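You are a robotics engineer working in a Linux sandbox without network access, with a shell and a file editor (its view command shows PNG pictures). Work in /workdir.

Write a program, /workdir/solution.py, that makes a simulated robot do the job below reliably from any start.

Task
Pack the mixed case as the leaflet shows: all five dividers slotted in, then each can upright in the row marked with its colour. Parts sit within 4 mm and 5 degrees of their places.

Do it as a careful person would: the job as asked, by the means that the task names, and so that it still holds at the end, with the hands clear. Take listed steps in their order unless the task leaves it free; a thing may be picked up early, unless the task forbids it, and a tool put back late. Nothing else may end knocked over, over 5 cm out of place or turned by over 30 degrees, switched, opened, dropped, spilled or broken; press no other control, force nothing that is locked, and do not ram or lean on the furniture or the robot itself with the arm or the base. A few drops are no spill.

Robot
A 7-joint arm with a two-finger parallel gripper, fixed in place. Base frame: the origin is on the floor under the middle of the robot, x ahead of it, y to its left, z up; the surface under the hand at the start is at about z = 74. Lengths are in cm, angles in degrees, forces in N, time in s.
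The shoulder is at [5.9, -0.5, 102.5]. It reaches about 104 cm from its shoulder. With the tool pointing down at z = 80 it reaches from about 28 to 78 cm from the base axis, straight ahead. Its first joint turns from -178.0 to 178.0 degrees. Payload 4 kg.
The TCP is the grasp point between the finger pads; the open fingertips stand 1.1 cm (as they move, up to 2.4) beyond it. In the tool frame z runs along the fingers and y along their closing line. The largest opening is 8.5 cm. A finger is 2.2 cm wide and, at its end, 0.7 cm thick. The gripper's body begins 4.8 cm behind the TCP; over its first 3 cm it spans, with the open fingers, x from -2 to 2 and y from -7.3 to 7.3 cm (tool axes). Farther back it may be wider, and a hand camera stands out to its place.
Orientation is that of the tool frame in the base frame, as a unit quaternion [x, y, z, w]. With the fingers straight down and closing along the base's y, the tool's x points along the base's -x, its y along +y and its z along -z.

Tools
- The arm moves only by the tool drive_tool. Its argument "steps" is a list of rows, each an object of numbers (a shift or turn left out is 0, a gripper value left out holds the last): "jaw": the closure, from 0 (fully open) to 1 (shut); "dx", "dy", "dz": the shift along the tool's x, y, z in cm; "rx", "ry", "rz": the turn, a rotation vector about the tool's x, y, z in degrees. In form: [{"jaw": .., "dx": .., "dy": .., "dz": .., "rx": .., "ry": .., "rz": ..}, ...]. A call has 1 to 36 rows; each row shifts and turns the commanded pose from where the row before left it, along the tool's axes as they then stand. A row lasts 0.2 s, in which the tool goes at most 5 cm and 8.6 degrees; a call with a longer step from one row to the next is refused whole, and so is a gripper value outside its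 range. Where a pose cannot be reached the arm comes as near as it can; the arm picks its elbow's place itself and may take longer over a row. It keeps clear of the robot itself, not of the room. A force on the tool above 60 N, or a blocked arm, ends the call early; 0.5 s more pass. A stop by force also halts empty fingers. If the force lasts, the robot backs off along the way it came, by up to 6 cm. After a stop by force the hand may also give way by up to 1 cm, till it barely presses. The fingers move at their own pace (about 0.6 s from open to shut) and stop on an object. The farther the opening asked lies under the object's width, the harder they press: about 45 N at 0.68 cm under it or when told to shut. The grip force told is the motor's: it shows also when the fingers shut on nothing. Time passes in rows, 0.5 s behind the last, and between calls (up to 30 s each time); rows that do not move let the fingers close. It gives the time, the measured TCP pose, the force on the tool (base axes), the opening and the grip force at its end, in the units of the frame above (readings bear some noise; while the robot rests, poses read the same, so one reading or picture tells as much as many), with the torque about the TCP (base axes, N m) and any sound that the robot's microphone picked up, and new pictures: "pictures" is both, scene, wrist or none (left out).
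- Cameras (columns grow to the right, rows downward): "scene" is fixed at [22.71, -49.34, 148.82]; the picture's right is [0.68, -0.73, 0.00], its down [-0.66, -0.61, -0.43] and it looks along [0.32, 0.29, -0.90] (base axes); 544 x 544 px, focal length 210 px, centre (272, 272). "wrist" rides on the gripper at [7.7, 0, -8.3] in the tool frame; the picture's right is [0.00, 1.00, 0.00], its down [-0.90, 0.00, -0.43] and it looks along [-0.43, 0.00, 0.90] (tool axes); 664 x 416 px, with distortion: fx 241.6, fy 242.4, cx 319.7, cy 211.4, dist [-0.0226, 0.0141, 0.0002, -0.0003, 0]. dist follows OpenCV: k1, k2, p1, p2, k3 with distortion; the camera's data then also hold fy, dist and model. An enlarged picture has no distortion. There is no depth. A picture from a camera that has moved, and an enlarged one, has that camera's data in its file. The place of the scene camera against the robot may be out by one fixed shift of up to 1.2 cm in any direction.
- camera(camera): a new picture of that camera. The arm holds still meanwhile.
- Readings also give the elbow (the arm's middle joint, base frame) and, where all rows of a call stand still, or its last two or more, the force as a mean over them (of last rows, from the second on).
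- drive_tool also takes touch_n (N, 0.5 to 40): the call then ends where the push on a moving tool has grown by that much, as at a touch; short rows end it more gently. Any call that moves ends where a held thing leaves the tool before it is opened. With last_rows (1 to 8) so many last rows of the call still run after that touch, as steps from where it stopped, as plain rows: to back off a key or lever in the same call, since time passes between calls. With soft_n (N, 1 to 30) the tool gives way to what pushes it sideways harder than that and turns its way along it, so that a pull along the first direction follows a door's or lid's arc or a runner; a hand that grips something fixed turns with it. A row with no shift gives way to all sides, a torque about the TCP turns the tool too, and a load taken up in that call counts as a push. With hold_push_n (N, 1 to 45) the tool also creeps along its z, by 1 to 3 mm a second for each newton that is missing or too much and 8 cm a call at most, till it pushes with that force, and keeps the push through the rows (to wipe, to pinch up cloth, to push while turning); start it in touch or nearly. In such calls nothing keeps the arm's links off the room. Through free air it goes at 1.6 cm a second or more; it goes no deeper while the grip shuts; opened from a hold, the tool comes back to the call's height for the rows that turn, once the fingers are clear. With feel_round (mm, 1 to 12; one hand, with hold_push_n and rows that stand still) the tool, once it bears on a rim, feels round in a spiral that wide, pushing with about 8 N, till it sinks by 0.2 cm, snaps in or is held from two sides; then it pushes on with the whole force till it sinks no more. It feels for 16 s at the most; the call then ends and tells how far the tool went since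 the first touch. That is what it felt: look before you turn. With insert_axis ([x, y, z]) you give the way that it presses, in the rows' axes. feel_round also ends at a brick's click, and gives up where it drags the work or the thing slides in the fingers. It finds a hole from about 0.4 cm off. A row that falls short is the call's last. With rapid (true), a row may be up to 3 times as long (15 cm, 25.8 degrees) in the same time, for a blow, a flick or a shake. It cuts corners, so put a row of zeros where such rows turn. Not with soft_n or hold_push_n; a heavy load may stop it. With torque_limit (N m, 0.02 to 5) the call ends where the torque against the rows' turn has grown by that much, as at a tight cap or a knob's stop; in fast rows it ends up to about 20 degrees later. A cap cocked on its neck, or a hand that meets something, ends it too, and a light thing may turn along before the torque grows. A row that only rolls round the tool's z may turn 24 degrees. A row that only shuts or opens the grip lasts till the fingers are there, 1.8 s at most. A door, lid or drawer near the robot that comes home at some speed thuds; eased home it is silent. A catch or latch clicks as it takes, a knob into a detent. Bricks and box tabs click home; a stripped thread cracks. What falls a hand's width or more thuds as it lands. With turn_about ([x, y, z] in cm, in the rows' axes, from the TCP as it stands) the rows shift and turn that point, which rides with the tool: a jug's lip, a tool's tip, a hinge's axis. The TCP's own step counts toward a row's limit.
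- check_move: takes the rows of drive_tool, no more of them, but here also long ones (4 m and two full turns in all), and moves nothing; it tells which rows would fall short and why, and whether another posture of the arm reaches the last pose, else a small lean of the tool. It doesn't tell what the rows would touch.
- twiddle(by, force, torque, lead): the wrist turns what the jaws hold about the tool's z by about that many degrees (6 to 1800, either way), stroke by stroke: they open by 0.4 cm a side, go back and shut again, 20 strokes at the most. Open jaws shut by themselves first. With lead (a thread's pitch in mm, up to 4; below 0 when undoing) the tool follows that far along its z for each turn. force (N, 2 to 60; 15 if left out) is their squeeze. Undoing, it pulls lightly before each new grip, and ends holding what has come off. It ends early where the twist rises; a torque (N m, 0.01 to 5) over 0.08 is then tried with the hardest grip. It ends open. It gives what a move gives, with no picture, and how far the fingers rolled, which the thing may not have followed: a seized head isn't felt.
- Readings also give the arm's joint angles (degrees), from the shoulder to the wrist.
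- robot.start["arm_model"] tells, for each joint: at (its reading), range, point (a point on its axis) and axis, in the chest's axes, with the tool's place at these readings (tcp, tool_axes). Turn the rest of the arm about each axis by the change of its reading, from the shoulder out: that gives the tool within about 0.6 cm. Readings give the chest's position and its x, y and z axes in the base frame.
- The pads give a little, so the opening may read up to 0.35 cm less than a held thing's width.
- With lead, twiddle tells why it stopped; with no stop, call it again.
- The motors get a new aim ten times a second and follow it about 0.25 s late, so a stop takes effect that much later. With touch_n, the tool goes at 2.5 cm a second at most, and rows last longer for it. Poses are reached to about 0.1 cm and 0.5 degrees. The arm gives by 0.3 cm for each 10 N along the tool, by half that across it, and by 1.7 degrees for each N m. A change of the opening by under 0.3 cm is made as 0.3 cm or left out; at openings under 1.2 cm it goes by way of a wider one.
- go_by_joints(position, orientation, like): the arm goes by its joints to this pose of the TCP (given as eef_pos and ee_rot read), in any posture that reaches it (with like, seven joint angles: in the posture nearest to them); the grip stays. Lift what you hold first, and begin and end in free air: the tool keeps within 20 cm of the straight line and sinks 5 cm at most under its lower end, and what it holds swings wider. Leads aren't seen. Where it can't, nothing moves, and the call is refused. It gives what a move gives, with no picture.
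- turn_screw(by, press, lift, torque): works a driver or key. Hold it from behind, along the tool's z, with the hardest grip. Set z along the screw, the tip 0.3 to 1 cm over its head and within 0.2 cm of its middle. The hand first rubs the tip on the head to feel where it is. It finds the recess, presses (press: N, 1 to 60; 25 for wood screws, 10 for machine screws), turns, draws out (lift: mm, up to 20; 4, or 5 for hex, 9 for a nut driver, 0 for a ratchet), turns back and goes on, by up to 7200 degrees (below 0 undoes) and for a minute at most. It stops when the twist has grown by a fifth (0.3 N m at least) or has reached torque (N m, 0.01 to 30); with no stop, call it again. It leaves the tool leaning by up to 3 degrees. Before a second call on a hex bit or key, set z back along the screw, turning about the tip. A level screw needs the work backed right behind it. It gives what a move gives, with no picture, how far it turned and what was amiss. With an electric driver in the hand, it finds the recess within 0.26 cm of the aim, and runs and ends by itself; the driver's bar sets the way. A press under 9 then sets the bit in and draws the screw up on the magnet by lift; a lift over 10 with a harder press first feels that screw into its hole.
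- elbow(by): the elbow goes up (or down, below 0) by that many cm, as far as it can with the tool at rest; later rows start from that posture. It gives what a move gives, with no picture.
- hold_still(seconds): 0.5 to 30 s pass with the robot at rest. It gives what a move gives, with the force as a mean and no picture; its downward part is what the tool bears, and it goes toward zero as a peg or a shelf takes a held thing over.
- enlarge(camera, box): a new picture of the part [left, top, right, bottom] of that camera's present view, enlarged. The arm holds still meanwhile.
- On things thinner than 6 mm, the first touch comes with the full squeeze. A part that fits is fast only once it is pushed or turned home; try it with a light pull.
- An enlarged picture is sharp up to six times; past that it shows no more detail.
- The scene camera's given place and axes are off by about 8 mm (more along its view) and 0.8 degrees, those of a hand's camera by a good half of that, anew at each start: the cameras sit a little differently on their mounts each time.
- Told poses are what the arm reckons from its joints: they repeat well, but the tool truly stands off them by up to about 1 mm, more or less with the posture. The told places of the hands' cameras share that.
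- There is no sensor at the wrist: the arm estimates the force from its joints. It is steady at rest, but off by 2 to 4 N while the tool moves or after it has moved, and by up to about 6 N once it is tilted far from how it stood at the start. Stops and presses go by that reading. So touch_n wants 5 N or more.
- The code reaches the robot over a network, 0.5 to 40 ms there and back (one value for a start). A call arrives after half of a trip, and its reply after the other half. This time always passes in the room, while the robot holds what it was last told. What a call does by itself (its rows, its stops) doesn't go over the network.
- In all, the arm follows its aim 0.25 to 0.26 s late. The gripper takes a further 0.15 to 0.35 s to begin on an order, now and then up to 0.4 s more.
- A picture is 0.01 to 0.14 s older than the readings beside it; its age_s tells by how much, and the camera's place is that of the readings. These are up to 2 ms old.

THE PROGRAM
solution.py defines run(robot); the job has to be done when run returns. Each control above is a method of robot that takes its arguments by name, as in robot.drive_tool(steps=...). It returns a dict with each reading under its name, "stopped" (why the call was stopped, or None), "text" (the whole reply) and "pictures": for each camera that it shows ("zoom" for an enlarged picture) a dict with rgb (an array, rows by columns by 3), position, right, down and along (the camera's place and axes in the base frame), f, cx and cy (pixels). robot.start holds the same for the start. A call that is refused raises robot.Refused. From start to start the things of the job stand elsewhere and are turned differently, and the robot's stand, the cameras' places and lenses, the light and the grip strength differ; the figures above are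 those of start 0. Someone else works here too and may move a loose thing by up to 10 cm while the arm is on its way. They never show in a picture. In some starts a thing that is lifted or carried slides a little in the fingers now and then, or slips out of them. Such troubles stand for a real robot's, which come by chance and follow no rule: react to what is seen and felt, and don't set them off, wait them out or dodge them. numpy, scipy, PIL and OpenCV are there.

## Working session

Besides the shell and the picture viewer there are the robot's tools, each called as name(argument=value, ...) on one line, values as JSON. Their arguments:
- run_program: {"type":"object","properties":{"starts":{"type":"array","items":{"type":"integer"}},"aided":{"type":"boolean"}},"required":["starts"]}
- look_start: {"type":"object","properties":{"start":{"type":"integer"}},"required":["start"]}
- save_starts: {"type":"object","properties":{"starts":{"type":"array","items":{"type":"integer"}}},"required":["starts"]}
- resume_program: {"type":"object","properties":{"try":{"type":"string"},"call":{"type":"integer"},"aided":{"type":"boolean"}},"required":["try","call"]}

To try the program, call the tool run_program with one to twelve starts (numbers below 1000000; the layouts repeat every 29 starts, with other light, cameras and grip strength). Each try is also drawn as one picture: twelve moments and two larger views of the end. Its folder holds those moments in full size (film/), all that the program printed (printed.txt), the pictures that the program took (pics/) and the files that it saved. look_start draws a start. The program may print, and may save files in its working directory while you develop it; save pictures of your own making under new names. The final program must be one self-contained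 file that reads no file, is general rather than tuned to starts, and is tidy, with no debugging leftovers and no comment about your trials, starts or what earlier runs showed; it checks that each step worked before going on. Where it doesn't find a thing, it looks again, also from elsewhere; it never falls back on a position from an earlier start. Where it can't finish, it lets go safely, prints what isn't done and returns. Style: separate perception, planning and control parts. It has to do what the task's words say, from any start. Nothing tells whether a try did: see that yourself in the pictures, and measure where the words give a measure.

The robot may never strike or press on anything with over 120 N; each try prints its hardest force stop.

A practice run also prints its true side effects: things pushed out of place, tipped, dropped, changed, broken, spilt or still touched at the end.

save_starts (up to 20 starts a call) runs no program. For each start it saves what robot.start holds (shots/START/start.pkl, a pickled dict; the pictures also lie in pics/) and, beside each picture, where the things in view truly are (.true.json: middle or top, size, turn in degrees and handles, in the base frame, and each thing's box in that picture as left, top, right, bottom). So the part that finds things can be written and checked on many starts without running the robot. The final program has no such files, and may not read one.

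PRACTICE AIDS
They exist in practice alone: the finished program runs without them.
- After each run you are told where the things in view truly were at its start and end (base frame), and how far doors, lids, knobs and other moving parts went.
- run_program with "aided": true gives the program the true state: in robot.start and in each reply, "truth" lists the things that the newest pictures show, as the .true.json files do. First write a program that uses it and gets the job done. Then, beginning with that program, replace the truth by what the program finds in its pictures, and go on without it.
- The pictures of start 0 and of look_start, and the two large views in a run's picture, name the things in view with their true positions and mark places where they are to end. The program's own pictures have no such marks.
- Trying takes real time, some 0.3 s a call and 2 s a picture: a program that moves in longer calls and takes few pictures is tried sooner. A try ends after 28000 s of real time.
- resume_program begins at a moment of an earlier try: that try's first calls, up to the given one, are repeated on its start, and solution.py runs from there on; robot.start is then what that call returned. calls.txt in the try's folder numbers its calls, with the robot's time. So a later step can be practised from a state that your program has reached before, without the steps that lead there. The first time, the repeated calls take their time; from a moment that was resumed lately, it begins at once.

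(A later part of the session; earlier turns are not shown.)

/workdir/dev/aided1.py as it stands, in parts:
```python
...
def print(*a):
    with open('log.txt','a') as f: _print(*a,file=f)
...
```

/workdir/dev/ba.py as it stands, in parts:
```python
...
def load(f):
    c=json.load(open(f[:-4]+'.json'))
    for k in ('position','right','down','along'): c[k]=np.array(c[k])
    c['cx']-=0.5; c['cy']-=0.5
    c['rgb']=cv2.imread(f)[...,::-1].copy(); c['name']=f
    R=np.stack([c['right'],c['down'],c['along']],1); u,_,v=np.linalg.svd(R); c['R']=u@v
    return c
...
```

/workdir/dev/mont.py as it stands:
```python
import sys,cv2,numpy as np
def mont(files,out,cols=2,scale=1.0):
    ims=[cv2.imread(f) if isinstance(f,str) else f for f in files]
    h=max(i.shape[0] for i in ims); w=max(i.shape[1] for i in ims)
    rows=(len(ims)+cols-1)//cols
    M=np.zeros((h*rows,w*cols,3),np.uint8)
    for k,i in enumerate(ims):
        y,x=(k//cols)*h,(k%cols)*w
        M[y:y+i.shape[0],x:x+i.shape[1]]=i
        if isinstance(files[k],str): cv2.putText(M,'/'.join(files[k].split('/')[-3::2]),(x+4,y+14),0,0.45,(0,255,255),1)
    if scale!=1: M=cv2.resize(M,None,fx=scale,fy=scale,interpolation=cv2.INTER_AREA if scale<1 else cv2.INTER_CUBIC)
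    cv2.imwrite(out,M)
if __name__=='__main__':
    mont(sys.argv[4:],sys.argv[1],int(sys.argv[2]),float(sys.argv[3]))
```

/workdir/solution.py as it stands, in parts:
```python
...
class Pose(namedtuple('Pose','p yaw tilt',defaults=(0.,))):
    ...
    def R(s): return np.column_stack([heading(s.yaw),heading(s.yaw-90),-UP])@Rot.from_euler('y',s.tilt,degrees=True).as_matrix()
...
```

View /tmp/m.png

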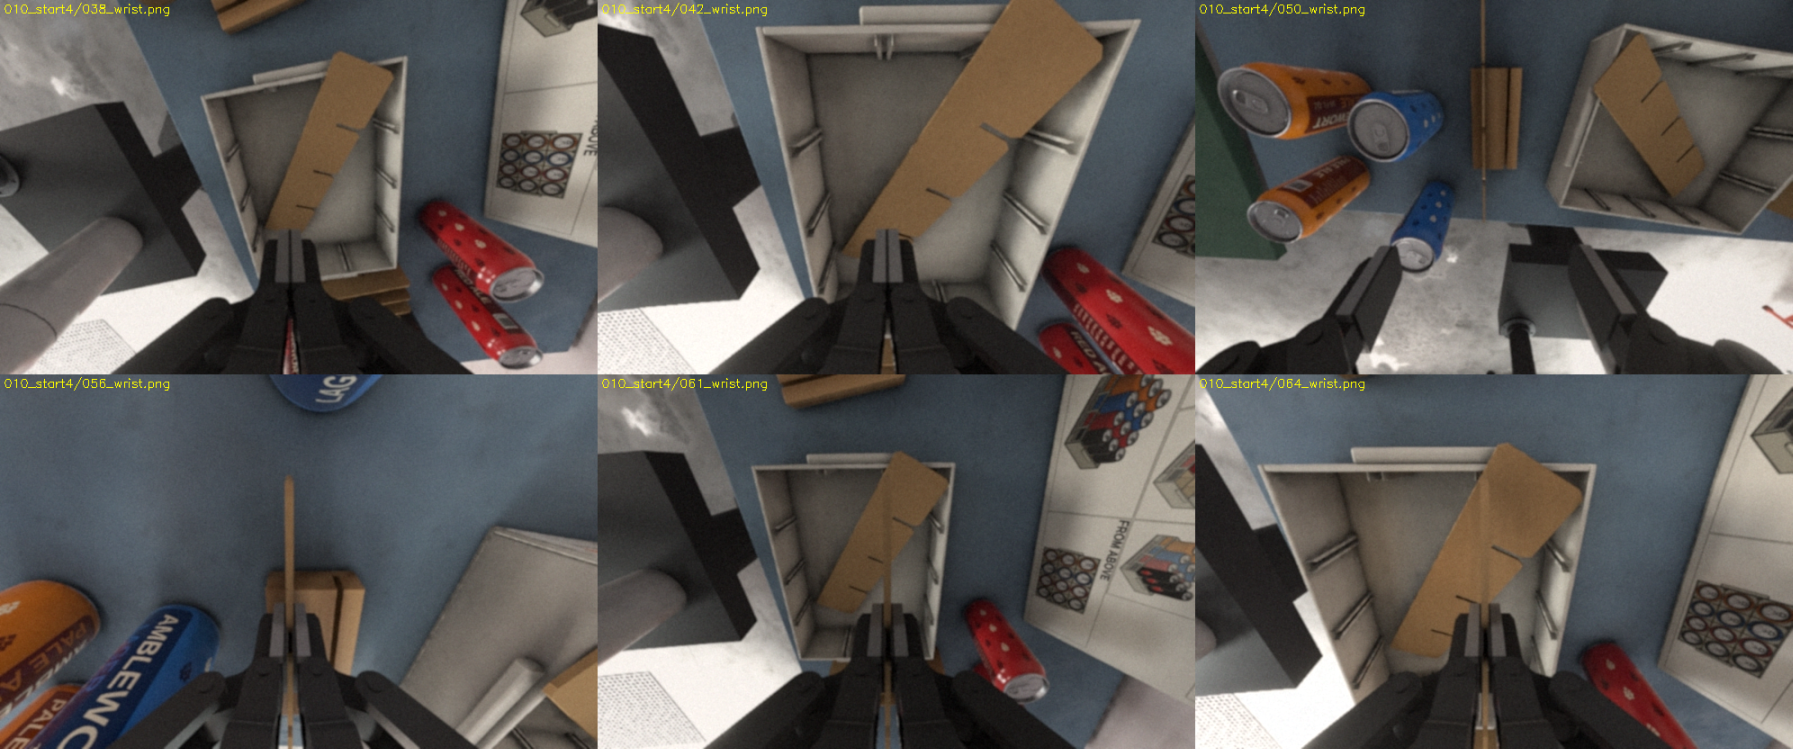

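```bash
cd /workdir; python3 - <<'E'
import pickle,json,glob
s=pickle.load(open('shots/3/start.pkl','rb'))
print({k:(v if k not in('pictures','text') else '...') for k,v in s.items()})
for i in range(20):
    s=pickle.load(open(f'shots/{i}/start.pkl','rb')); print(i,s['chest position'],s['elbow'],s['eef_pos'],end=' | ')
print()
print(open('runs/010_start4/pics/004_wrist.json').read())
D=json.load(open('runs/008_start1/data.json')); print(type(D), len(D), D[3] if isinstance(D,list) else D.keys())
E
cat dev/leaf.py | head -30; ls runs/008_start1 runs/008_start1/pics | head -70 | tr '\n' ' '
```

```text
{'stopped': None, 'text': '...', 't': 0.0, 'eef_pos': [34.56, -30.37, 110.07], 'ee_rot': [0.0, 1.0, 0.0, -0.001], 'force': [0.0, 0.0, 0.0], 'ft_torque': [0.0, 0.0, 0.0], 'width': 8.51, 'gripper_force': 0.1, 'joint angles': [-37.7, 14.1, 12.2, 80.2, -2.9, 86.0, -130.2], 'elbow': [13.91, -6.8, 143.19], 'chest position': [-0.02, -0.01, 102.48], 'chest axes': [[1.0, -0.0002, 0.0], [0.0002, 1.0, 0.0], [0.0, 0.0, 1.0]], 'pictures': '...', 'arm_model': {'at': [-37.74, 14.13, 12.24, 80.19, -2.86, 86.03, -130.19], 'range': [[-175.0, 175.0], [-126.0, 126.0], [-175.0, 175.0], [2.0, 145.0], [-175.0, 175.0], [-117.0, 117.0], [-175.0, 175.0]], 'point': [[6.0, 0.0, -12.84], [5.67, -0.42, 0.0], [9.34, -4.07, 20.4], [13.89, -6.8, 40.77], [27.79, -22.28, 39.28], [34.62, -30.34, 38.54], [34.6, -30.34, 21.8]], 'axis': [[0.0, 0.0, 1.0], [0.6121, 0.7908, 0.0], [-0.1931, 0.1494, -0.9697], [0.7607, 0.647, -0.0517], [-0.6435, 0.7622, 0.0699], [0.764, 0.6452, -0.0019], [0.0018, 0.0008, 1.0]], 'slides': [False, False, False, False, False, False, False], 'tcp': [34.58, -30.36, 7.59], 'tool_axes': [[-1.0, 0.0002, 0.0018], [0.0002, 1.0, -0.0008], [-0.0018, -0.0008, -1.0]]}}
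0 [0.01, -0.01, 102.48] [19.51, -4.68, 142.12] [43.94, 14.85, 107.22] | 1 [-0.0, 0.03, 102.48] [20.89, -9.22, 140.8] [44.47, 11.56, 109.98] | 2 [-0.0, 0.01, 102.48] [25.99, 4.3, 139.28] [53.45, -9.69, 102.02] | 3 [-0.02, -0.01, 102.48] [13.91, -6.8, 143.19] [34.56, -30.37, 110.07] | 4 [-0.0, -0.0, 102.48] [14.6, 1.17, 143.71] [43.37, -11.02, 109.5] | 5 [0.0, 0.01, 102.46] [21.38, 4.01, 141.39] [45.08, 24.12, 105.62] | 6 [0.01, 0.0, 102.48] [23.9, 0.39, 140.51] [48.42, -17.93, 102.28] | 7 [-0.0, 0.01, 102.48] [11.9, -13.6, 141.91] [25.6, -40.92, 103.14] | 8 [0.01, 0.01, 102.48] [25.09, -5.78, 139.5] [47.78, -25.86, 100.0] | 9 [0.0, 0.03, 102.49] [18.41, -9.8, 141.51] [45.61, 5.65, 107.29] | 10 [0.01, -0.02, 102.47] [25.21, -12.69, 137.8] [49.95, 6.22, 102.59] | 11 [-0.0, -0.0, 102.46] [22.51, -22.91, 133.7] [45.92, -2.7, 108.24] | 12 [0.0, 0.0, 102.49] [18.8, -11.0, 141.01] [45.81, 4.09, 104.39] | 13 [0.02, -0.01, 102.48] [14.19, -5.7, 143.39] [37.06, -27.16, 109.6] | 14 [-0.01, -0.01, 102.47] [8.79, -13.6, 142.2] [16.68, -42.85, 102.97] | 15 [-0.0, -0.0, 102.48] [10.8, -14.79, 141.6] [21.53, -43.56, 103.69] | 16 [-0.0, 0.01, 102.48] [10.1, -11.01, 142.89] [22.73, -39.03, 105.36] | 17 [-0.0, -0.01, 102.48] [26.9, -11.69, 137.11] [54.27, 2.28, 99.85] | 18 [0.01, 0.01, 102.48] [23.6, -8.99, 139.6] [45.17, -30.1, 99.77] | 19 [0.01, 0.0, 102.48] [25.61, -1.29, 139.7] [50.52, -19.99, 104.21] | 
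{"position": [37.75, -39.35, 129.58], "right": [0.5307, -0.8476, -0.0025], "down": [-0.8167, -0.5122, 0.2659], "along": [-0.2267, -0.1391, -0.964], "f": 241.6, "cx": 319.7, "cy": 211.4, "fy": 242.4, "dist": [-0.0226, 0.0141, 0.0002, -0.0003, 0], "model": "radial", "age_s": 0.034}
<class 'list'> 20 {'tag': 'survey', 'truth': [{'name': 'can case', 'centre': [50.1, -6.1, 77.9], 'size': [31.2, 22.0, 7.8], 'yaw': -172.0, 'tilt': 0, 'foot_top_z': [74.0, 81.8]}, {'name': 'long divider', 'centre': [49.7, 16.2, 78.3], 'size': [28.3, 0.3, 7.0], 'yaw': -14.0, 'tilt': 0, 'foot_top_z': [74.8, 81.8]}, {'name': 'long divider', 'centre': [48.9, 12.9, 78.3], 'size': [28.3, 0.3, 7.0], 'yaw': -14.0, 'tilt': 0, 'foot_top_z': [74.8, 81.8]}, {'name': 'short divider', 'centre': [45.5, -22.5, 78.3], 'size': [21.1, 0.3, 7.0], 'yaw': -1.0, 'tilt': 0, 'foot_top_z': [74.8, 81.8]}, {'name': 'short divider', 'centre': [45.4, -25.9, 78.3], 'size': [21.1, 0.3, 7.0], 'yaw': -1.0, 'tilt': 0, 'foot_top_z': [74.8, 81.8]}, {'name': 'short divider', 'centre': [45.4, -29.3, 78.3], 'size': [21.1, 0.3, 7.0], 'yaw': -1.0, 'tilt': 0, 'foot_top_z': [74.8, 81.8]}, {'name': 'pale ale can', 'centre': [34.2, 40.8, 81.8], 'size': [6.6, 6.6, 15.7], 'yaw': -102.0, 'tilt': 0, 'foot_top_z': [74.0, 89.7]}, {'name': 'pale ale can', 'centre': [44.2, 42.7, 81.8], 'size': [6.6, 6.6, 15.7], 'yaw': 125.0, 'tilt': 0, 'foot_top_z': [74.0, 89.7]}, {'name': 'pale ale can', 'centre': [58.4, 43.7, 81.8], 'size': [6.6, 6.6, 15.7], 'yaw': 39.0, 'tilt': 0, 'foot_top_z': [74.0, 89.7]}, {'name': 'lager can', 'centre': [34.9, 30.3, 81.8], 'size': [6.6, 6.6, 15.7], 'yaw': -117.0, 'tilt': 0, 'foot_top_z': [74.0, 89.7]}, {'name': 'lager can', 'centre': [50.3, 31.5, 81.8], 'size': [6.6, 6.6, 15.7], 'yaw': -84.0, 'tilt': 0, 'foot_top_z': [74.0, 89.7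]}, {'name': 'lager can', 'centre': [71.6, 25.6, 81.8], 'size': [6.6, 6.6, 15.7], 'yaw': 155.0, 'tilt': 0, 'foot_top_z': [74.0, 89.7]}, {'name': 'red ale can', 'centre': [32.5, -45.0, 81.8], 'size': [6.6, 6.6, 15.7], 'yaw': 21.0, 'tilt': 0, 'foot_top_z': [74.0, 89.7]}, {'name': 'red ale can', 'centre': [45.8, -37.0, 81.8], 'size': [6.6, 6.6, 15.7], 'yaw': -112.0, 'tilt': 0, 'foot_top_z': [74.0, 89.7]}, {'name': 'red ale can', 'centre': [67.4, -35.8, 81.8], 'size': [6.6, 6.6, 15.7], 'yaw': 4.0, 'tilt': 0, 'foot_top_z': [74.0, 89.7]}, {'name': 'stout can', 'centre': [34.7, -56.2, 81.8], 'size': [6.6, 6.6, 15.7], 'yaw': 164.0, 'tilt': 0, 'foot_top_z': [74.0, 89.7]}], 'eef': [53.35, 16.19, 120.07], 'rot': [0.578, 0.811, 0.052, -0.071], 'width': 8.53}
import sys; sys.path.insert(0,'/workdir/dev')
from ba import *
from mont import mont
ims=[]
for s in (16,14,11,1,5,8):
    x=pickle.load(open(f'/workdir/runs/008_start{s}/x.pkl','rb'))
    cs=[load(f) for f in sorted(glob.glob(f'/workdir/runs/008_start{s}/pics/*wrist.png'))]
    sift=cv2.SIFT_create(contrastThreshold=0.02,enable_precise_upscale=True); F=[]
    for c in cs:
        k,d=sift.detectAndCompute(cv2.cvtColor(c['rgb'],cv2.COLOR_RGB2GRAY),None); F.append((np.array([p.pt for p in k]),d))
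    P=[]
    for i in range(len(cs)):
        for j in range(i):
            if np.linalg.norm(cs[i]['position']-cs[j]['position'])<10: continue
            for a,b in cv2.BFMatcher().knnMatch(F[i][1],F[j][1],2):
                if a.distance<0.7*b.distance:
                    u,v=F[i][0][a.queryIdx],F[j][0][a.trainIdx]
                    p=tri(x,[(cs[i],u),(cs[j],v)])
                    if p[0]>62 and 76<p[2]<115 and np.linalg.norm(project(cs[i],x,p)-u)<0.6: P.append(p)
    P=np.array(P); best=None; rng=np.random.default_rng(0)
    for _ in range(500):
        q=P[rng.choice(len(P),3,replace=False)]; n=np.cross(q[1]-q[0],q[2]-q[0]); n/=np.linalg.norm(n)+1e-9
        m=np.abs((P-q[0])@n)<0.3
        if best is None or m.sum()>best.sum(): best=m
    Q=P[best]; n=np.linalg.svd(Q-Q.mean(0),full_matrices=False)[2][2]; n*=np.sign(n[2])
    A=np.cross([0,0,1],n); A/=np.linalg.norm(A); B=np.cross(n,A); O=Q.mean(0); O=O-B*(O[2]-74)/B[2]
    print(s,len(P),best.sum(),'normal',n,'lean from vertical',np.degrees(np.arcsin(n[2])),'yaw',np.degrees(np.arctan2(-n[1],-n[0])),O)
    if s in (16,14):
        for k in (3,6): ims.append(rect(cs[k],x,O,A,B,(-30,30),(-4,44),0.1,4))
mont(ims,'/tmp/m.png',2)
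runs/008_start1: calls.txt data.json film film.png log.txt pics printed.txt solution.py x.pkl  runs/008_start1/pics: 000_scene.json 000_scene.png 000_wrist.json 000_wrist.png 005_wrist.json 005_wrist.png 007_wrist.json 007_wrist.png 009_wrist.json 009_wrist.png 012_wrist.json 012_wrist.png 014_wrist.json 014_wrist.png 017_wrist.json 017_wrist.png 019_wrist.json 019_wrist.png 022_wrist.json 022_wrist.png 024_wrist.json 024_wrist.png 026_wrist.json 026_wrist.png 029_wrist.json 029_wrist.png 031_wrist.json 031_wrist.png 033_wrist.json 033_wrist.png 036_wrist.json 036_wrist.png 038_wrist.json 038_wrist.png 041_wrist.json 041_wrist.png 043_wrist.json 043_wrist.png 046_wrist.json 046_wrist.png 048_wrist.json 048_wrist.png 050_wrist.json 050_wrist.png 
```

```bash
cd /workdir; cat > src/00_geometry.py <<'E'
"""Pack a mixed case: two long dividers, three short ones, then the cans row by row.

The file has five parts: geometry (frames, solids, the things of the job), perception
(pictures to poses), planning (grips and paths), control (the arm) and the job itself.
Lengths are in cm and angles in degrees, in the robot's base frame.
"""
import itertools
import math

import cv2
import numpy as np
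from scipy import ndimage, optimize, sparse, spatial
from scipy.spatial.transform import Rotation

# =============================================================================
# Geometry
# =============================================================================

X, Y, UP = np.eye(3)
TABLE = 74.0

CASE_HALF = np.array([14.6, 11.0])
CASE_HEIGHT, CASE_WALL, CASE_FLOOR = 7.8, 0.3, 0.4
RIM = TABLE + CASE_HEIGHT
PITCH = 7.2
ROWS = PITCH * np.array([-1.5, -0.5, 0.5, 1.5])
COLUMNS = PITCH * np.array([-1.0, 0.0, 1.0])

DIVIDER_LENGTH = {"long": 28.3, "short": 21.1}
DIVIDER_HEIGHT, DIVIDER_THICKNESS = 7.0, 0.3
# Places in the case in the leaflet's order: kind, x, y and turn in the case's frame.
DIVIDER_PLACES = [("long", 0.0, -3.6, 0), ("long", 0.0, 3.6, 0), ("short", 0.0, 0.0, 90),
                  ("short", -7.2, 0.0, 90), ("short", 7.2, 0.0, 90)]
SEATED_TOP = TABLE + CASE_FLOOR + DIVIDER_HEIGHT
RACKED_TOP = TABLE + 7.8
RACK_SPACING, RACK_LENGTH, RACK_HEIGHT = 3.4, 14.0, 2.6

CAN_RADIUS, CAN_HEIGHT, LID_RADIUS, NECK_HEIGHT = 3.3, 15.7, 2.7, 1.5
LID = TABLE + CAN_HEIGHT
COLOURS = ["orange", "blue", "red", "black"]

LEAFLET_HALF, LEAFLET_LEAN = np.array([21.0, 14.85]), 30.0

SHOULDER = np.array([6.0, 0.0, 102.5])
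WRIST_TO_TCP = 30.95
WRIST_RANGE = (27.0, 72.3)
MAX_OPENING = 8.5
CAMERA_IN_TOOL = np.array([7.7, 0.0, -8.3])


def heading(angle):
    return np.array([math.cos(math.radians(angle)), math.sin(math.radians(angle)), 0.0])


def angle_of(vector):
    return math.degrees(math.atan2(vector[1], vector[0]))


def azimuth(point):
    """The direction of a point as seen from the shoulder."""
    return angle_of(point - SHOULDER)


def wrap(angle, period=360):
    return (angle + period / 2) % period - period / 2


def turn(vector):
    """The rotation matrix of a rotation vector in degrees."""
    return Rotation.from_rotvec(vector, degrees=True).as_matrix()


def norm(vectors):
    return np.linalg.norm(vectors, axis=-1)


def gap(a, b):
    """The level distance between points."""
    return norm(np.asarray(a)[..., :2] - np.asarray(b)[..., :2])


def circle(radius, count, z=0.0):
    angles = np.arange(count) * 2 * np.pi / count
    return np.column_stack([radius * np.cos(angles), radius * np.sin(angles), np.full(count, z)])


def lattice(*axes):
    return np.stack(np.meshgrid(*axes, indexing="ij"), -1).reshape(-1, len(axes)).astype(float)


class Pose:
    """A rigid frame: its origin p and the matrix R of its axes."""

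    def __init__(self, p=(0, 0, 0), R=np.eye(3)):
        self.p, self.R = np.array(p, float), np.array(R, float)

    def __matmul__(self, other):
        return Pose(self.p + self.R @ other.p, self.R @ other.R)

    def inverse(self):
        return Pose(-self.p @ self.R, self.R.T)

    def place(self, points):
        return self.p + np.asarray(points) @ self.R.T

    def local(self, points):
        return (np.asarray(points) - self.p) @ self.R

    def shifted(self, shift):
        return Pose(self.p + shift, self.R)

    def at_height(self, z):
        return Pose([self.p[0], self.p[1], z], self.R)

    @property
    def yaw(self):
        return angle_of(self.R[:, 0])


def level(x, y, z, yaw=0.0):
    return Pose([x, y, z], turn(yaw * UP))


def tool_down(point, yaw, tilt=0.0):
    """The tool pointing down with its camera towards yaw, the fingers swung that way by tilt."""
    axes = np.column_stack([heading(yaw), heading(yaw - 90), -UP])
    return Pose(point, axes @ turn(tilt * Y))


class Box:
    def __init__(self, pose, half):
        self.pose, self.half = pose, np.array(half, float)
        self.size = norm(self.half)

    def distance(self, points):
        beyond = np.abs(self.pose.local(points)) - self.half
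        return norm(np.maximum(beyond, 0)) + np.minimum(beyond.max(-1), 0)


class Can:
    """A can; its frame lies in the middle of the lid, with z pointing out of it."""

    size = CAN_HEIGHT + 1
    OUTLINE = np.vstack([circle(LID_RADIUS, 24)] + [
        circle(CAN_RADIUS, 24, z) for z in np.linspace(-NECK_HEIGHT, -CAN_HEIGHT, 9)])

    def __init__(self, colour, pose):
        self.colour, self.pose, self.name = colour, pose, colour + " can"
        self.outline = self.OUTLINE

    @property
    def standing(self):
        return self.pose.R[2, 2] > 0.985

    def distance(self, points):
        local = self.pose.local(points)
        radius = np.interp(local[..., 2], [-NECK_HEIGHT, 0], [CAN_RADIUS, LID_RADIUS])
        side = norm(local[..., :2]) - radius
        end = np.abs(local[..., 2] + CAN_HEIGHT / 2) - CAN_HEIGHT / 2
        return np.where((side > 0) & (end > 0), np.hypot(side, end), np.maximum(side, end))


class Divider(Box):
    """A divider; its frame lies in its middle, with x along it and z towards its top edge."""

    def __init__(self, kind, pose):
        super().__init__(pose, [DIVIDER_LENGTH[kind] / 2, DIVIDER_THICKNESS / 2, DIVIDER_HEIGHT / 2])
        self.kind, self.name = kind, kind + " divider"
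        self.outline = lattice(np.linspace(-1, 1, 21), [0], np.linspace(-1, 1, 5)) * self.half


def fingertip(width):
    """How far the fingertips stand beyond the TCP at an opening."""
    return math.sqrt(5.75 ** 2 - (width / 2 - 0.55) ** 2) - 3.3


def finger_links(width):
    """The corners of the links of the finger on the +y side, in the tool frame."""
    tip, pad = fingertip(width), width / 2
    stations = [(1.1, pad, pad + 0.7, tip), (1.1, pad, pad + 1.35, tip - 0.7),
                (1.1, pad, pad + 1.35, tip - 3.7), (1.5, pad, pad + 3.2, tip - 4.3),
                (1.5, 2.0, 6.25 + 0.09 * width, -6.3 - 0.3 * width)]
    sections = [lattice([-x, x], [inner, outer], [z]) for x, inner, outer, z in stations]
    return list(zip(sections, sections[1:]))
E
cat > src/10_perception.py <<'E'


# =============================================================================
# Perception
# =============================================================================

class Camera:
    """What is learnt about the wrist camera: the error of its mount and its colour cast."""

    def __init__(self):
        self.mount = np.zeros(6)
        self.gains = np.ones(3, np.float32)


class View:
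    """One picture of the wrist camera, with the parts that the hand hides blanked out."""

    def __init__(self, picture, camera, tool, width, held=None):
        self.camera = camera
        self.rgb = np.asarray(picture["rgb"], np.float32)
        u, _, v = np.linalg.svd(np.column_stack([picture[k] for k in ("right", "down", "along")]))
        self.told = Pose(picture["position"], u @ v)
        self.focal = np.array([picture["f"], picture.get("fy", picture["f"])])
        self.centre = np.array([picture["cx"], picture["cy"]]) - 0.5
        self.dist = np.array(picture.get("dist", np.zeros(5)), float)
        self.hand = np.zeros(self.rgb.shape[:2], np.uint8)
        for link, side in itertools.product(finger_links(width), (-1, 1)):
            self.hand |= self.silhouette(tool.place(np.vstack(link) * [1, side, 1]))
        if held is not None:
            self.hand |= self.silhouette(held)
        self.hand = cv2.dilate(self.hand, np.ones((25, 25), np.uint8))
        self.rgb[self.hand > 0] = np.nan

    def pose(self, mount=None):
        mount = self.camera.mount if mount is None else mount
        return self.told @ Pose(mount[:3], turn(mount[3:]))

    def project(self, points):
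        """Pixels of points; those outside the lens's field come out far off the picture."""
        local = self.pose().local(points)
        depth = np.maximum(local[..., 2], 1e-3)
        a, b = local[..., 0] / depth, local[..., 1] / depth
        r2 = a * a + b * b
        k1, k2, p1, p2 = self.dist[:4]
        bounded = np.minimum(r2, 3.0)
        gain = 1 + k1 * bounded + k2 * bounded ** 2
        pixels = np.stack([a * gain + 2 * p1 * a * b + p2 * (bounded + 2 * a * a),
                           b * gain + p1 * (bounded + 2 * b * b) + 2 * p2 * a * b], -1)
        return np.clip(pixels * self.focal + self.centre, -8000, 8000).astype(np.float32)

    def silhouette(self, points):
        mask = np.zeros(self.rgb.shape[:2], np.uint8)
        points = points[self.pose().local(points)[:, 2] > 0.5]
        if len(points) > 2:
            cv2.fillConvexPoly(mask, cv2.convexHull(self.project(points).round().astype(np.int32)), 1)
        return mask

    def lookup(self, image, points):
        """The values of an image of this view at points in space; NaN where they are not seen."""
        pixels = self.project(points).reshape(-1, 2)
        count = len(pixels)
        pixels = np.resize(pixels, (count // 1024 + 1, 1024, 2))
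        values = cv2.remap(image, pixels, None, cv2.INTER_LINEAR, borderValue=(np.nan,) * 4)
        return values.reshape(-1, *image.shape[2:])[:count].reshape(points.shape[:-1] + image.shape[2:])

    def colours(self, points):
        return self.lookup(self.rgb, points) * self.camera.gains

    def sees_past(self, points, things):
        """Which points are not behind one of the things."""
        eye = self.pose().p
        rays = points[:, None] + np.linspace(0.02, 0.6, 24)[:, None] * (eye - points)[:, None]
        clear = np.ones(len(points), bool)
        for thing in things:
            clear &= thing.distance(rays).min(1) > 0.3
        return clear

    def reproject(self, points, mount):
        """Where points seen at their heights would lie with another camera mount."""
        rays = self.pose().local(points)
        pose = self.pose(mount)
        rays = rays @ pose.R.T
        return pose.p + rays * ((points[:, 2] - pose.p[2]) / rays[:, 2])[:, None]


def mean_seen(values, axis=0, least=1):
    """The mean of the values that are not NaN; NaN where there are too few."""
    seen = np.isfinite(values)
    count = seen.sum(axis)
    return np.where(count >= least, np.where(seen, values, 0).sum(axis) / np.maximum(count, 1), np.nan)


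def whiteness(colours):
    return np.log(colours.min(-1) + 10)


def peak_offsets(response, offsets):
    """The place and height of the peak in each row; the height is 0 for rows not wholly seen."""
    seen = np.isfinite(response).all(1)
    response = np.nan_to_num(response)
    index = response.argmax(1)
    seen &= (index > 0) & (index < len(offsets) - 1)
    index = np.clip(index, 1, len(offsets) - 2)
    left, middle, right = (response[np.arange(len(index)), index + k] for k in (-1, 0, 1))
    fraction = 0.5 * (right - left) / np.maximum(2 * middle - left - right, 1e-9)
    return offsets[index] + np.clip(fraction, -1, 1) * (offsets[1] - offsets[0]), middle * seen


class Area:
    """A level grid of places to search."""

    def __init__(self, low, high, step):
        self.low, self.step = np.array(low[:2], float), step
        self.xs, self.ys = (np.arange(a, b, step) for a, b in zip(low[:2], high[:2]))
        self.shape = len(self.xs), len(self.ys)

    @classmethod
    def around(cls, point, reach, step):
        return cls(point[:2] - reach, point[:2] + reach, step)

    def points(self, z):
        return lattice(self.xs, self.ys, [z]).reshape(*self.shape, 3)

    def point(self, index):
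        return self.low + self.step * np.array(index)


# ---- The case and the leaflet ------------------------------------------------

def search_white_outline(views, area, points, normals, yaws):
    """The level pose in the area at which an outline has most white inside and least outside."""
    probes = np.stack([points - 0.7 * normals, points + 0.7 * normals], 1)
    margin = gap(probes, np.zeros(2)).max() + 1
    wide = Area(area.low - margin, area.point(area.shape) + margin, area.step)
    images = [whiteness(view.rgb) for view in views]
    layers = {z: mean_seen(np.array([view.lookup(image, wide.points(z)) for view, image in zip(views, images)]))
              for z in np.unique(probes[..., 2].round())}

    def window(probe):
        i, j = np.round((probe[:2] + margin) / area.step).astype(int)
        return layers[probe[2].round()][i:i + area.shape[0], j:j + area.shape[1]]

    best = (-np.inf, None)
    for yaw in yaws:
        score = sum(np.nan_to_num(np.clip(window(inner) - window(outer), -0.2, 0.4))
                    for inner, outer in level(0, 0, 0, yaw).place(probes))
        index = np.unravel_index(score.argmax(), score.shape)
        best = max(best, (score[index] / len(points), level(*area.point(index), 0, yaw)), key=lambda b: b[0])
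    return best


def rim_outline(step):
    """Points on the outer edge of the case's rim, apart from the handles, and their normals."""
    along = np.arange(-14.0, 14.01, step)
    across = np.array([v for v in np.arange(-10.5, 10.51, step) if abs(v) > 5.7])
    points, normals = [], []
    for side in (-1, 1):
        points += [lattice(along, [side * CASE_HALF[1]], [RIM]), lattice([side * CASE_HALF[0]], across, [RIM])]
        normals += [np.tile(side * Y, (len(along), 1)), np.tile(side * X, (len(across), 1))]
    return np.vstack(points), np.vstack(normals)


def measure_rim(view, case, reach, things=()):
    """Rim edges near where they are expected: their points in space and in the case, and normals."""
    points, normals = rim_outline(0.5)
    wanted = ((case.local(view.pose().p) - points) * normals).sum(1) < 0.3
    wanted &= view.sees_past(case.place(points + 0.4 * normals), things)
    points, normals = points[wanted], normals[wanted]
    offsets = np.arange(-reach - 0.3, reach + 0.3, 0.04)
    profiles = view.colours(case.place(points[:, None] + offsets[:, None] * normals[:, None])).min(-1)
    slopes = -ndimage.gaussian_filter1d(profiles, 2.0, order=1, mode="nearest") / 0.04
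    found, strength = peak_offsets(slopes / (profiles.mean(1, keepdims=True) + 10), offsets)
    good = strength > 0.5
    return case.place(points + found[:, None] * normals)[good], points[good], normals[good]


def search_case(views, area):
    score, pose = search_white_outline(views, area, *rim_outline(1.75), np.arange(0, 180, 2.5))
    return pose if score > 0.1 else None


def calibrate(views, case):
    """Fit the camera's mount and the case's pose to the rim in several views; None if it fails."""
    camera = views[0].camera
    for reach in (1.5, 0.8, 0.4, 0.3):
        edges = [(view, *measure_rim(view, case, reach)) for view in views]

        def misfit(x):
            pose = level(x[0], x[1], 0, x[2])
            parts = [((pose.local(view.reproject(seen, x[3:])) - model) * normals).sum(1)
                     for view, seen, model, normals in edges]
            return np.concatenate(parts + [0.05 * x[3:]])

        fit = optimize.least_squares(misfit, np.r_[case.p[:2], case.yaw, camera.mount],
                                     loss="cauchy", f_scale=reach / 5)
        case, camera.mount = level(fit.x[0], fit.x[1], 0, fit.x[2]), fit.x[3:]
    if (np.abs(fit.fun) < 0.1).sum() < 250:
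        camera.mount = np.zeros(6)
        return None
    floor = case.place(lattice(np.arange(-8, 9, 2), np.arange(-6, 7, 2), [TABLE + CASE_FLOOR]))
    white = np.nanmedian([view.lookup(view.rgb, floor) for view in views], (0, 1))
    camera.gains = (white.mean() / white).astype(np.float32)
    return case


def search_leaflet(views, area):
    """The leaflet as a solid, or None."""
    slope = math.cos(math.radians(LEAFLET_LEAN)) * UP + math.sin(math.radians(LEAFLET_LEAN)) * X
    points = [TABLE * UP + y * Y for y in np.linspace(-19, 19, 12)]
    normals = [-slope] * 12
    for side, height in itertools.product((-1, 1), (3, 7, 11, 15, 19)):
        points.append(TABLE * UP + side * LEAFLET_HALF[0] * Y + height * slope)
        normals.append(side * Y)
    score, foot = search_white_outline(views, area, np.array(points), np.array(normals), np.arange(-20, 21, 2))
    if score < 0.12:
        return None
    sheet = Pose(TABLE * UP + LEAFLET_HALF[1] * slope, np.column_stack([Y, slope, np.cross(Y, slope)]))
    return Box(foot @ sheet, [*LEAFLET_HALF + 0.5, 1.0])
E
cat > dev/build.py <<'E'
"""Concatenate the parts; with 'dev' add the practice logger."""
import glob,sys
text=''.join(open(f).read() for f in sorted(glob.glob('/workdir/src/[0-9]*.py')))
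open('/workdir/dev/lib.py','w').write(text)
if len(sys.argv)>1:
    if sys.argv[1]=='dev': text+='\n\n'+open('/workdir/dev/logger.py').read()
    for extra in sys.argv[2:]: text+='\n\n'+open(extra).read()
    open('/workdir/solution.py','w').write(text)
E
cat > dev/data.py <<'E'
import sys,glob,json,pickle,os,cv2,numpy as np,subprocess,time,warnings
subprocess.run([sys.executable,'/workdir/dev/build.py'])
sys.path.insert(0,'/workdir/dev')
from lib import *
from mont import mont
np.set_printoptions(suppress=True,precision=2,linewidth=200)
RUNS=[f'/workdir/runs/008_start{s}' for s in (1,5,8,11,14,16)]+['/workdir/runs/009_start3']+[f'/workdir/runs/010_start{s}' for s in (2,4,6,7,9,10,12,13)]
def picture(f):
    c=json.load(open(f[:-4]+'.json')); c['rgb']=cv2.imread(f)[...,::-1].copy(); return c
def shots(run):
    D=json.load(open(run+'/data.json')); F=sorted(glob.glob(run+'/pics/*wrist.png'))[1:]
    if '008' in run: D=[dict(d,eef_pos=d['eef'],ee_rot=d['rot']) for d in D if 'eef' in d]
    else: D=[dict(d,tag=d['tag'][4:]) for d in D if d['tag'].startswith('pic:')]
    assert len(D)==len(F),(run,len(D),len(F))
    for d,f in zip(D,F): d['file']=f
    return D
def view(d,cam,held=None):
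    v=View(picture(d['file']),cam,Pose(d['eef_pos'],Rotation.from_quat(d['ee_rot']).as_matrix()),d['width'],held); v.d=d; return v
def truth(d,name): return [t for t in d['truth'] if name in t['name']]
def bgr(im): return np.clip(np.nan_to_num(im),0,255).astype(np.uint8)[...,::-1].copy()
def dots(im,v,P,col=(0,255,0)):
    for q in v.project(np.asarray(P)): cv2.circle(im,(int(q[0]*16),int(q[1]*16)),16,col,-1,cv2.LINE_AA,4)
    return im
def cam_of(run):
    c=Camera(); c.mount,c.gains,case=pickle.load(open(run+'/cal.pkl','rb')); return c,level(*case)
E
cat > dev/t_cal.py <<'E'
from data import *
for run in RUNS:
    D=shots(run); cam=Camera()
    S=[view(d,cam) for d in D if d['tag']=='survey']; C=[view(d,cam) for d in D if d['tag']=='case']
    t0=time.time(); sc,c=search_white_outline(S,Area((22,-45),(78,45),0.5),*rim_outline(1.75),np.arange(0,180,2.5)); t1=time.time()
    T=truth(C[0].d,'case')[0]
    c2=calibrate(S+C,c); t2=time.time()
    L=search_leaflet(S+C,Area((55,-40),(95,40),0.5))
    print(run[-11:],len(S),len(C),'%.2f'%sc,c.p[:2]-T['centre'][:2],'%.1f'%wrap(c.yaw-T['yaw'],180),'|',c2.p[:2]-T['centre'][:2],'%.2f'%wrap(c2.yaw-T['yaw'],180),cam.mount,cam.gains,'%.1f %.1f %.1f'%(t1-t0,t2-t1,time.time()-t2),L and L.pose.p, L and round(L.pose.yaw))
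    if os.path.exists(run+'/x.pkl'): print(' '*52,pickle.load(open(run+'/x.pkl','rb')))
    pickle.dump((cam.mount,cam.gains,(*c2.p,c2.yaw)),open(run+'/cal.pkl','wb'))
E
cd dev; python3 -c "
from data import *
print([d['tag'] for d in shots(RUNS[0])])"; python3 t_cal.py
```

```text
['survey', 'survey', 'survey', 'survey', 'survey', 'survey2', 'survey2', 'case', 'case', 'case', 'case', 'case', 'case', 'case', 'long divider', 'long divider', 'long divider', 'short divider', 'short divider', 'short divider']
/008_start1 5 7 0.30 [0.4 0.6] -0.5 | [-0.01  0.06] -0.36 [-0.53  0.23  0.   -0.26  0.11 -0.15] [0.96 1.01 1.03] 0.4 0.2 0.5 [80.92 -3.26 86.86] 88
                                                     [-0.56  0.3  -0.08 -0.21  0.16 -0.21]
/008_start5 5 7 0.33 [-0.2  0.3] 1.0 | [-0.1   0.05] 0.14 [-0.5   0.18 -0.77  0.07  0.33  0.03] [0.95 1.   1.05] 0.4 0.2 0.4 [86.41 -4.48 86.86] 94
                                                     [-0.45  0.3  -0.75  0.26  0.3  -0.11]
/008_start8 5 7 0.20 [ 0.1 -0.4] 0.5 | [-0.03 -0.08] 0.18 [-0.14 -0.1   1.18  0.25  0.01 -0.  ] [0.93 0.99 1.1 ] 0.4 0.2 0.4 [84.92 -4.5  86.86] 90
                                                     [-0.2  -0.16  1.    0.1   0.07  0.07]
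008_start11 5 7 0.36 [-0.3 -0.5] 0.0 | [ 0.14 -0.09] 0.36 [ 0.27  0.14  0.3  -0.19 -0.01  0.08] [0.96 1.   1.04] 0.4 0.2 0.4 [82.92  0.26 86.86] 92
                                                     [ 0.14  0.06  0.31 -0.28  0.15  0.1 ]
008_start14 5 7 0.23 [-0.1  0. ] -0.5 | [ 0.11 -0.03] -0.17 [ 0.19 -0.22  0.3   0.28 -0.3   0.04] [0.9  1.   1.12] 0.4 0.2 0.4 [ 75.41 -20.52  86.86] 86
                                                     [ 0.13 -0.33  0.46  0.21 -0.21  0.08]
008_start16 5 7 0.21 [0.5 0.6] -0.5 | [0.01 0.09] -0.16 [-0.24  0.32  0.74  0.16 -0.43 -0.08] [0.95 0.99 1.06] 0.4 0.2 0.4 [ 77.91 -10.98  86.86] 94
                                                     [-0.25  0.32  0.72  0.15 -0.42 -0.12]
/009_start3 5 5 0.30 [0.3 0.2] 1.0 | [ 0.01 -0.03] 0.05 [-0.56  0.32  0.45 -0.41  0.11  0.  ] [0.99 1.01 1.  ] 0.4 0.2 0.3 [ 76.38 -12.78  86.86] 84
/010_start2 5 5 0.30 [-0.4  0. ] 1.0 | [-0.18  0.09] 0.09 [-0.39  0.1  -0.11 -0.12 -0.22  0.37] [0.96 1.   1.05] 0.4 0.2 0.3 [ 86.38 -14.22  86.86] 96
/010_start4 5 5 0.18 [-3.  -5.1] -90.0 | [-3.74 -3.64] -89.80 [ 0.01 -0.27  0.54  0.44 -0.32  0.37] [0.93 0.99 1.08] 0.4 0.2 0.3 [79.92  8.5  86.86] 90
/010_start6 5 5 0.28 [-0.3 -0.7] -0.5 | [-0.06 -0.07] -0.16 [-0.43  0.1   0.42  0.34  0.18 -0.23] [0.97 0.99 1.04] 0.4 0.2 0.3 [82.92  7.   86.86] 90
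/010_start7 5 5 0.22 [-0.3  0.1] -2.0 | [-0.07 -0.02] -0.45 [-0.17  0.32 -0.12  0.43  0.06 -0.11] [0.93 0.99 1.08] 0.4 0.2 0.3 [80.41 -5.02 86.86] 86
/010_start9 5 5 0.20 [-0.1  0. ] 1.5 | [-0.02  0.05] -0.21 [ 0.02 -0.23  1.49 -0.35 -0.14 -0.09] [0.97 0.98 1.05] 0.4 0.2 0.3 [ 86.92 -14.24  86.86] 92
010_start10 5 5 0.25 [-0.5  0.3] -1.0 | [0.03 0.11] 0.26 [ 0.09 -0.13 -0.04  0.03  0.15 -0.25] [0.91 1.01 1.09] 0.4 0.2 0.3 [76.35 -2.47 86.86] 98
010_start12 5 5 0.22 [-0.5  5.6] 0.5 | [-0.15  4.94] -0.09 [ 0.03  0.02  0.78  0.06 -0.1   0.22] [0.93 0.98 1.1 ] 0.4 0.2 0.3 [84.42  4.26 86.86] 92
010_start13 5 5 0.24 [ 0.6 -0.3] -1.0 | [0.03 0.  ] 0.01 [-0.5  -0.1  -0.37  0.11 -0.42 -0.38] [0.96 0.98 1.07] 0.4 0.2 0.3 [ 84.42 -12.    86.86] 90
```

```bash
cd /workdir/dev; cat > t1.py <<'E'
from data import *
ims=[]
for run in (RUNS[8],RUNS[13],RUNS[2]):
    D=shots(run); cam=Camera()
    S=[view(d,cam) for d in D if d['tag']=='survey']
    A=Area((15,-45),(90,45),0.25); P=A.points(RIM)
    C=np.array([v.colours(P) for v in S])
    ims.append(bgr(mean_seen(C)))
    W=whiteness(C); 
    with warnings.catch_warnings():
        warnings.simplefilter('ignore')
        for f in (np.nanmin,np.nanmedian):
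            ims.append(bgr(np.dstack([(f(W,0)-3.5)*120]*3)))
mont(ims,'/tmp/m.png',3,1.3)
E
rm -f /tmp/m.png; python3 t1.py
```

```text
(no output)
```

View /tmp/m.png

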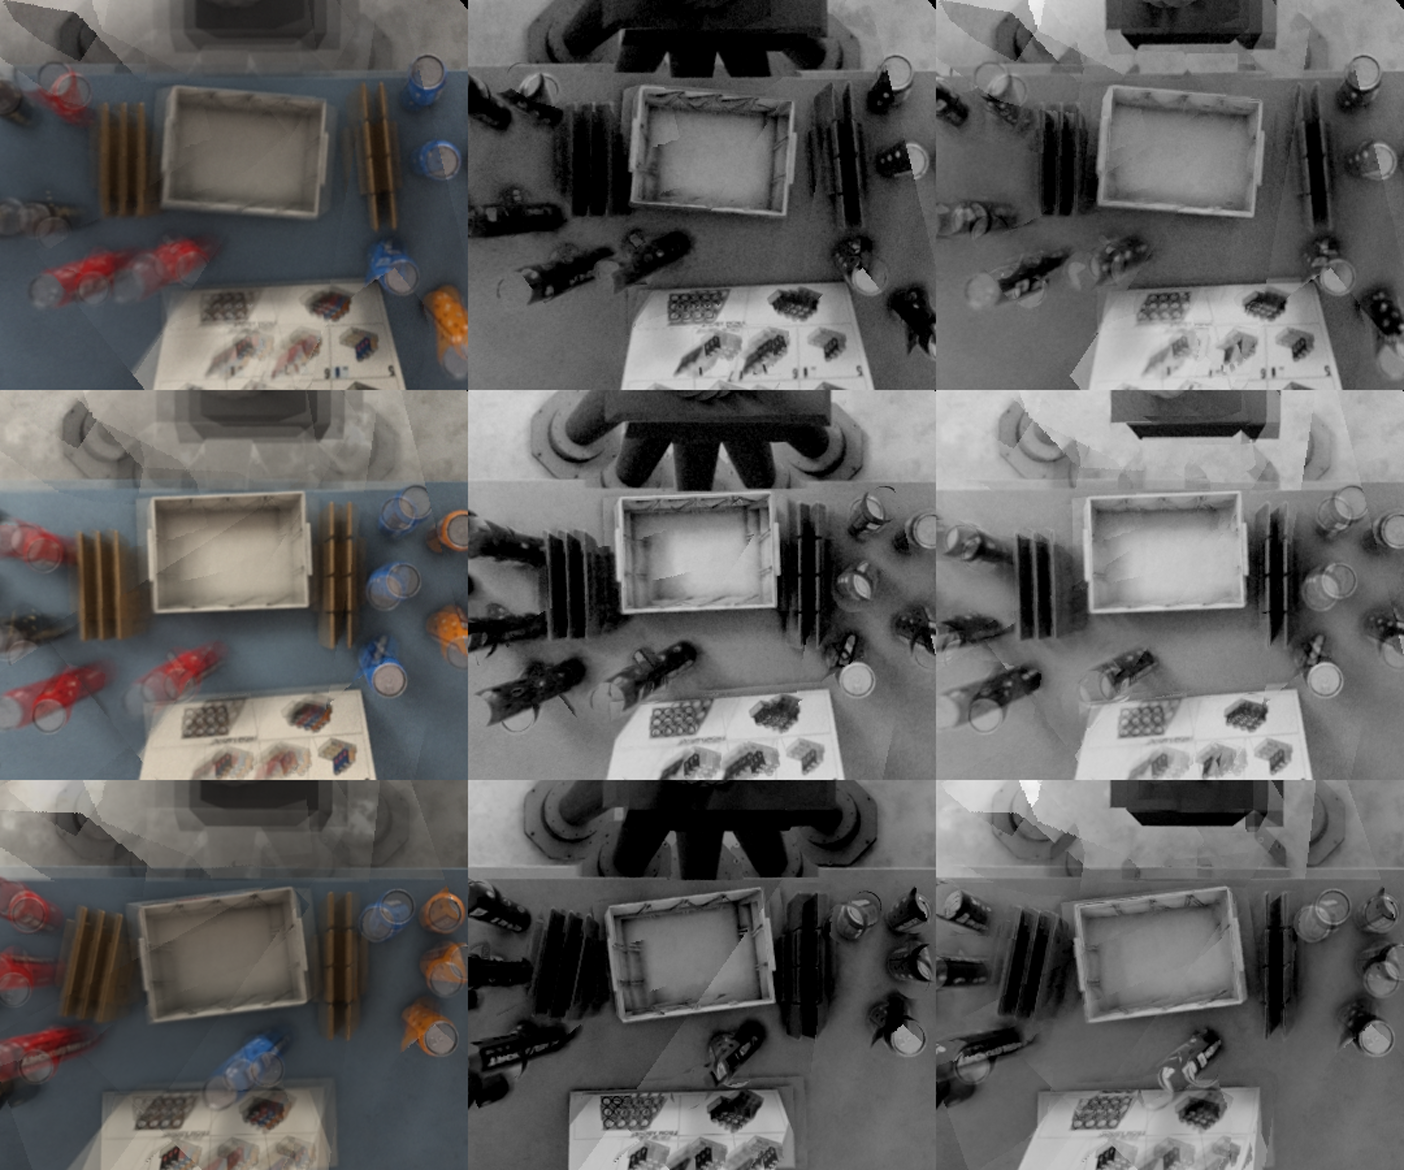

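```bash
cd /workdir/dev; cat > t1.py <<'E'
from data import *
def score_maps(views,area,points,normals,yaws,di,do,chan,agg,lo,hi):
    probes=np.stack([points-di*normals,points+do*normals],1)
    margin=20; wide=Area(area.low-margin,area.point(area.shape)+margin,area.step)
    L=np.array([v.lookup(chan(cv2.GaussianBlur(v.rgb,(3,3),0.8)),wide.points(RIM)) for v in views])
    with warnings.catch_warnings():
        warnings.simplefilter('ignore'); Li=agg[0](L,0); Lo=agg[1](L,0)
    def win(L,p):
        i,j=np.round((p[:2]+margin)/area.step).astype(int); return L[i:i+area.shape[0],j:j+area.shape[1]]
    return np.array([sum(np.nan_to_num(np.clip(win(Li,a)-win(Lo,b),lo,hi)) for a,b in level(0,0,0,y).place(probes))/len(points) for y in yaws])
red=lambda c:np.log(np.minimum(c[...,0],1.6*c[...,2])+10)
mm=(np.nanmean,np.nanmean); mn=(np.nanmean,np.nanmin); nn=(np.nanmin,np.nanmin)
V=[(0.7,0.7,whiteness,mm,-.2,.4),(0.2,0.8,whiteness,mm,-.2,.4),(0.2,0.8,red,mm,-.2,.4),(0.2,0.8,whiteness,nn,-.2,.4),(0.2,0.8,whiteness,mm,-.3,.25),(0.2,0.8,red,mm,-.3,.25),(0.2,0.8,red,nn,-.3,.25),(0.2,0.8,red,mn,-.3,.4)]
yaws=np.arange(0,180,2.); A=Area((22,-45),(78,45),0.5)
for run in RUNS:
    D=shots(run); cam=Camera(); S=[view(d,cam) for d in D if d['tag']=='survey']; T=truth([d for d in D if d['tag']=='case'][0],'case')[0]
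    near=(gap(A.points(0),T['centre'])<2)[None]&(np.abs(wrap(yaws-T['yaw'],180))<8)[:,None,None]
    out=[]
    for v in V:
        M=score_maps(S,A,*rim_outline(1.75),yaws,*v); out.append('%.2f/%.2f'%(M[near].max(),M[~near].max()))
    print(run[-11:],*out)
E
python3 t1.py
```

```text
/008_start1 0.30/0.24 0.35/0.24 0.35/0.24 0.30/0.26 0.24/0.17 0.24/0.17 0.20/0.16 0.39/0.35
/008_start5 0.36/0.25 0.32/0.25 0.31/0.23 0.21/0.19 0.22/0.17 0.22/0.16 0.15/0.14 0.36/0.36
/008_start8 0.17/0.18 0.28/0.25 0.33/0.28 0.34/0.28 0.20/0.17 0.22/0.18 0.24/0.19 0.39/0.35
008_start11 0.36/0.29 0.36/0.30 0.37/0.30 0.35/0.31 0.24/0.20 0.25/0.20 0.23/0.21 0.39/0.37
008_start14 0.20/0.21 0.31/0.20 0.36/0.25 0.28/0.19 0.22/0.15 0.24/0.17 0.23/0.16 0.39/0.35
008_start16 0.21/0.21 0.31/0.25 0.32/0.26 0.32/0.27 0.21/0.17 0.22/0.18 0.22/0.18 0.38/0.36
/009_start3 0.28/0.23 0.31/0.27 0.31/0.26 0.31/0.24 0.22/0.18 0.22/0.17 0.20/0.16 0.38/0.37
/010_start2 0.32/0.28 0.31/0.28 0.32/0.28 0.23/0.22 0.22/0.19 0.22/0.19 0.19/0.17 0.37/0.37
/010_start4 0.13/0.18 0.26/0.21 0.31/0.24 0.26/0.22 0.19/0.16 0.23/0.18 0.21/0.17 0.38/0.35
/010_start6 0.23/0.22 0.31/0.26 0.33/0.27 0.34/0.27 0.21/0.18 0.22/0.18 0.23/0.20 0.39/0.36
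/010_start7 0.23/0.19 0.30/0.25 0.33/0.26 0.36/0.27 0.21/0.17 0.23/0.18 0.23/0.18 0.39/0.36
/010_start9 0.19/0.18 0.29/0.20 0.31/0.22 0.24/0.20 0.21/0.15 0.22/0.16 0.21/0.15 0.38/0.36
010_start10 0.26/0.19 0.34/0.25 0.36/0.27 0.33/0.25 0.24/0.17 0.24/0.18 0.23/0.17 0.39/0.34
010_start12 0.22/0.22 0.33/0.25 0.37/0.27 0.35/0.29 0.23/0.17 0.24/0.18 0.25/0.20 0.40/0.36
010_start13 0.24/0.22 0.26/0.19 0.27/0.19 0.21/0.19 0.20/0.16 0.20/0.15 0.13/0.13 0.37/0.38
```

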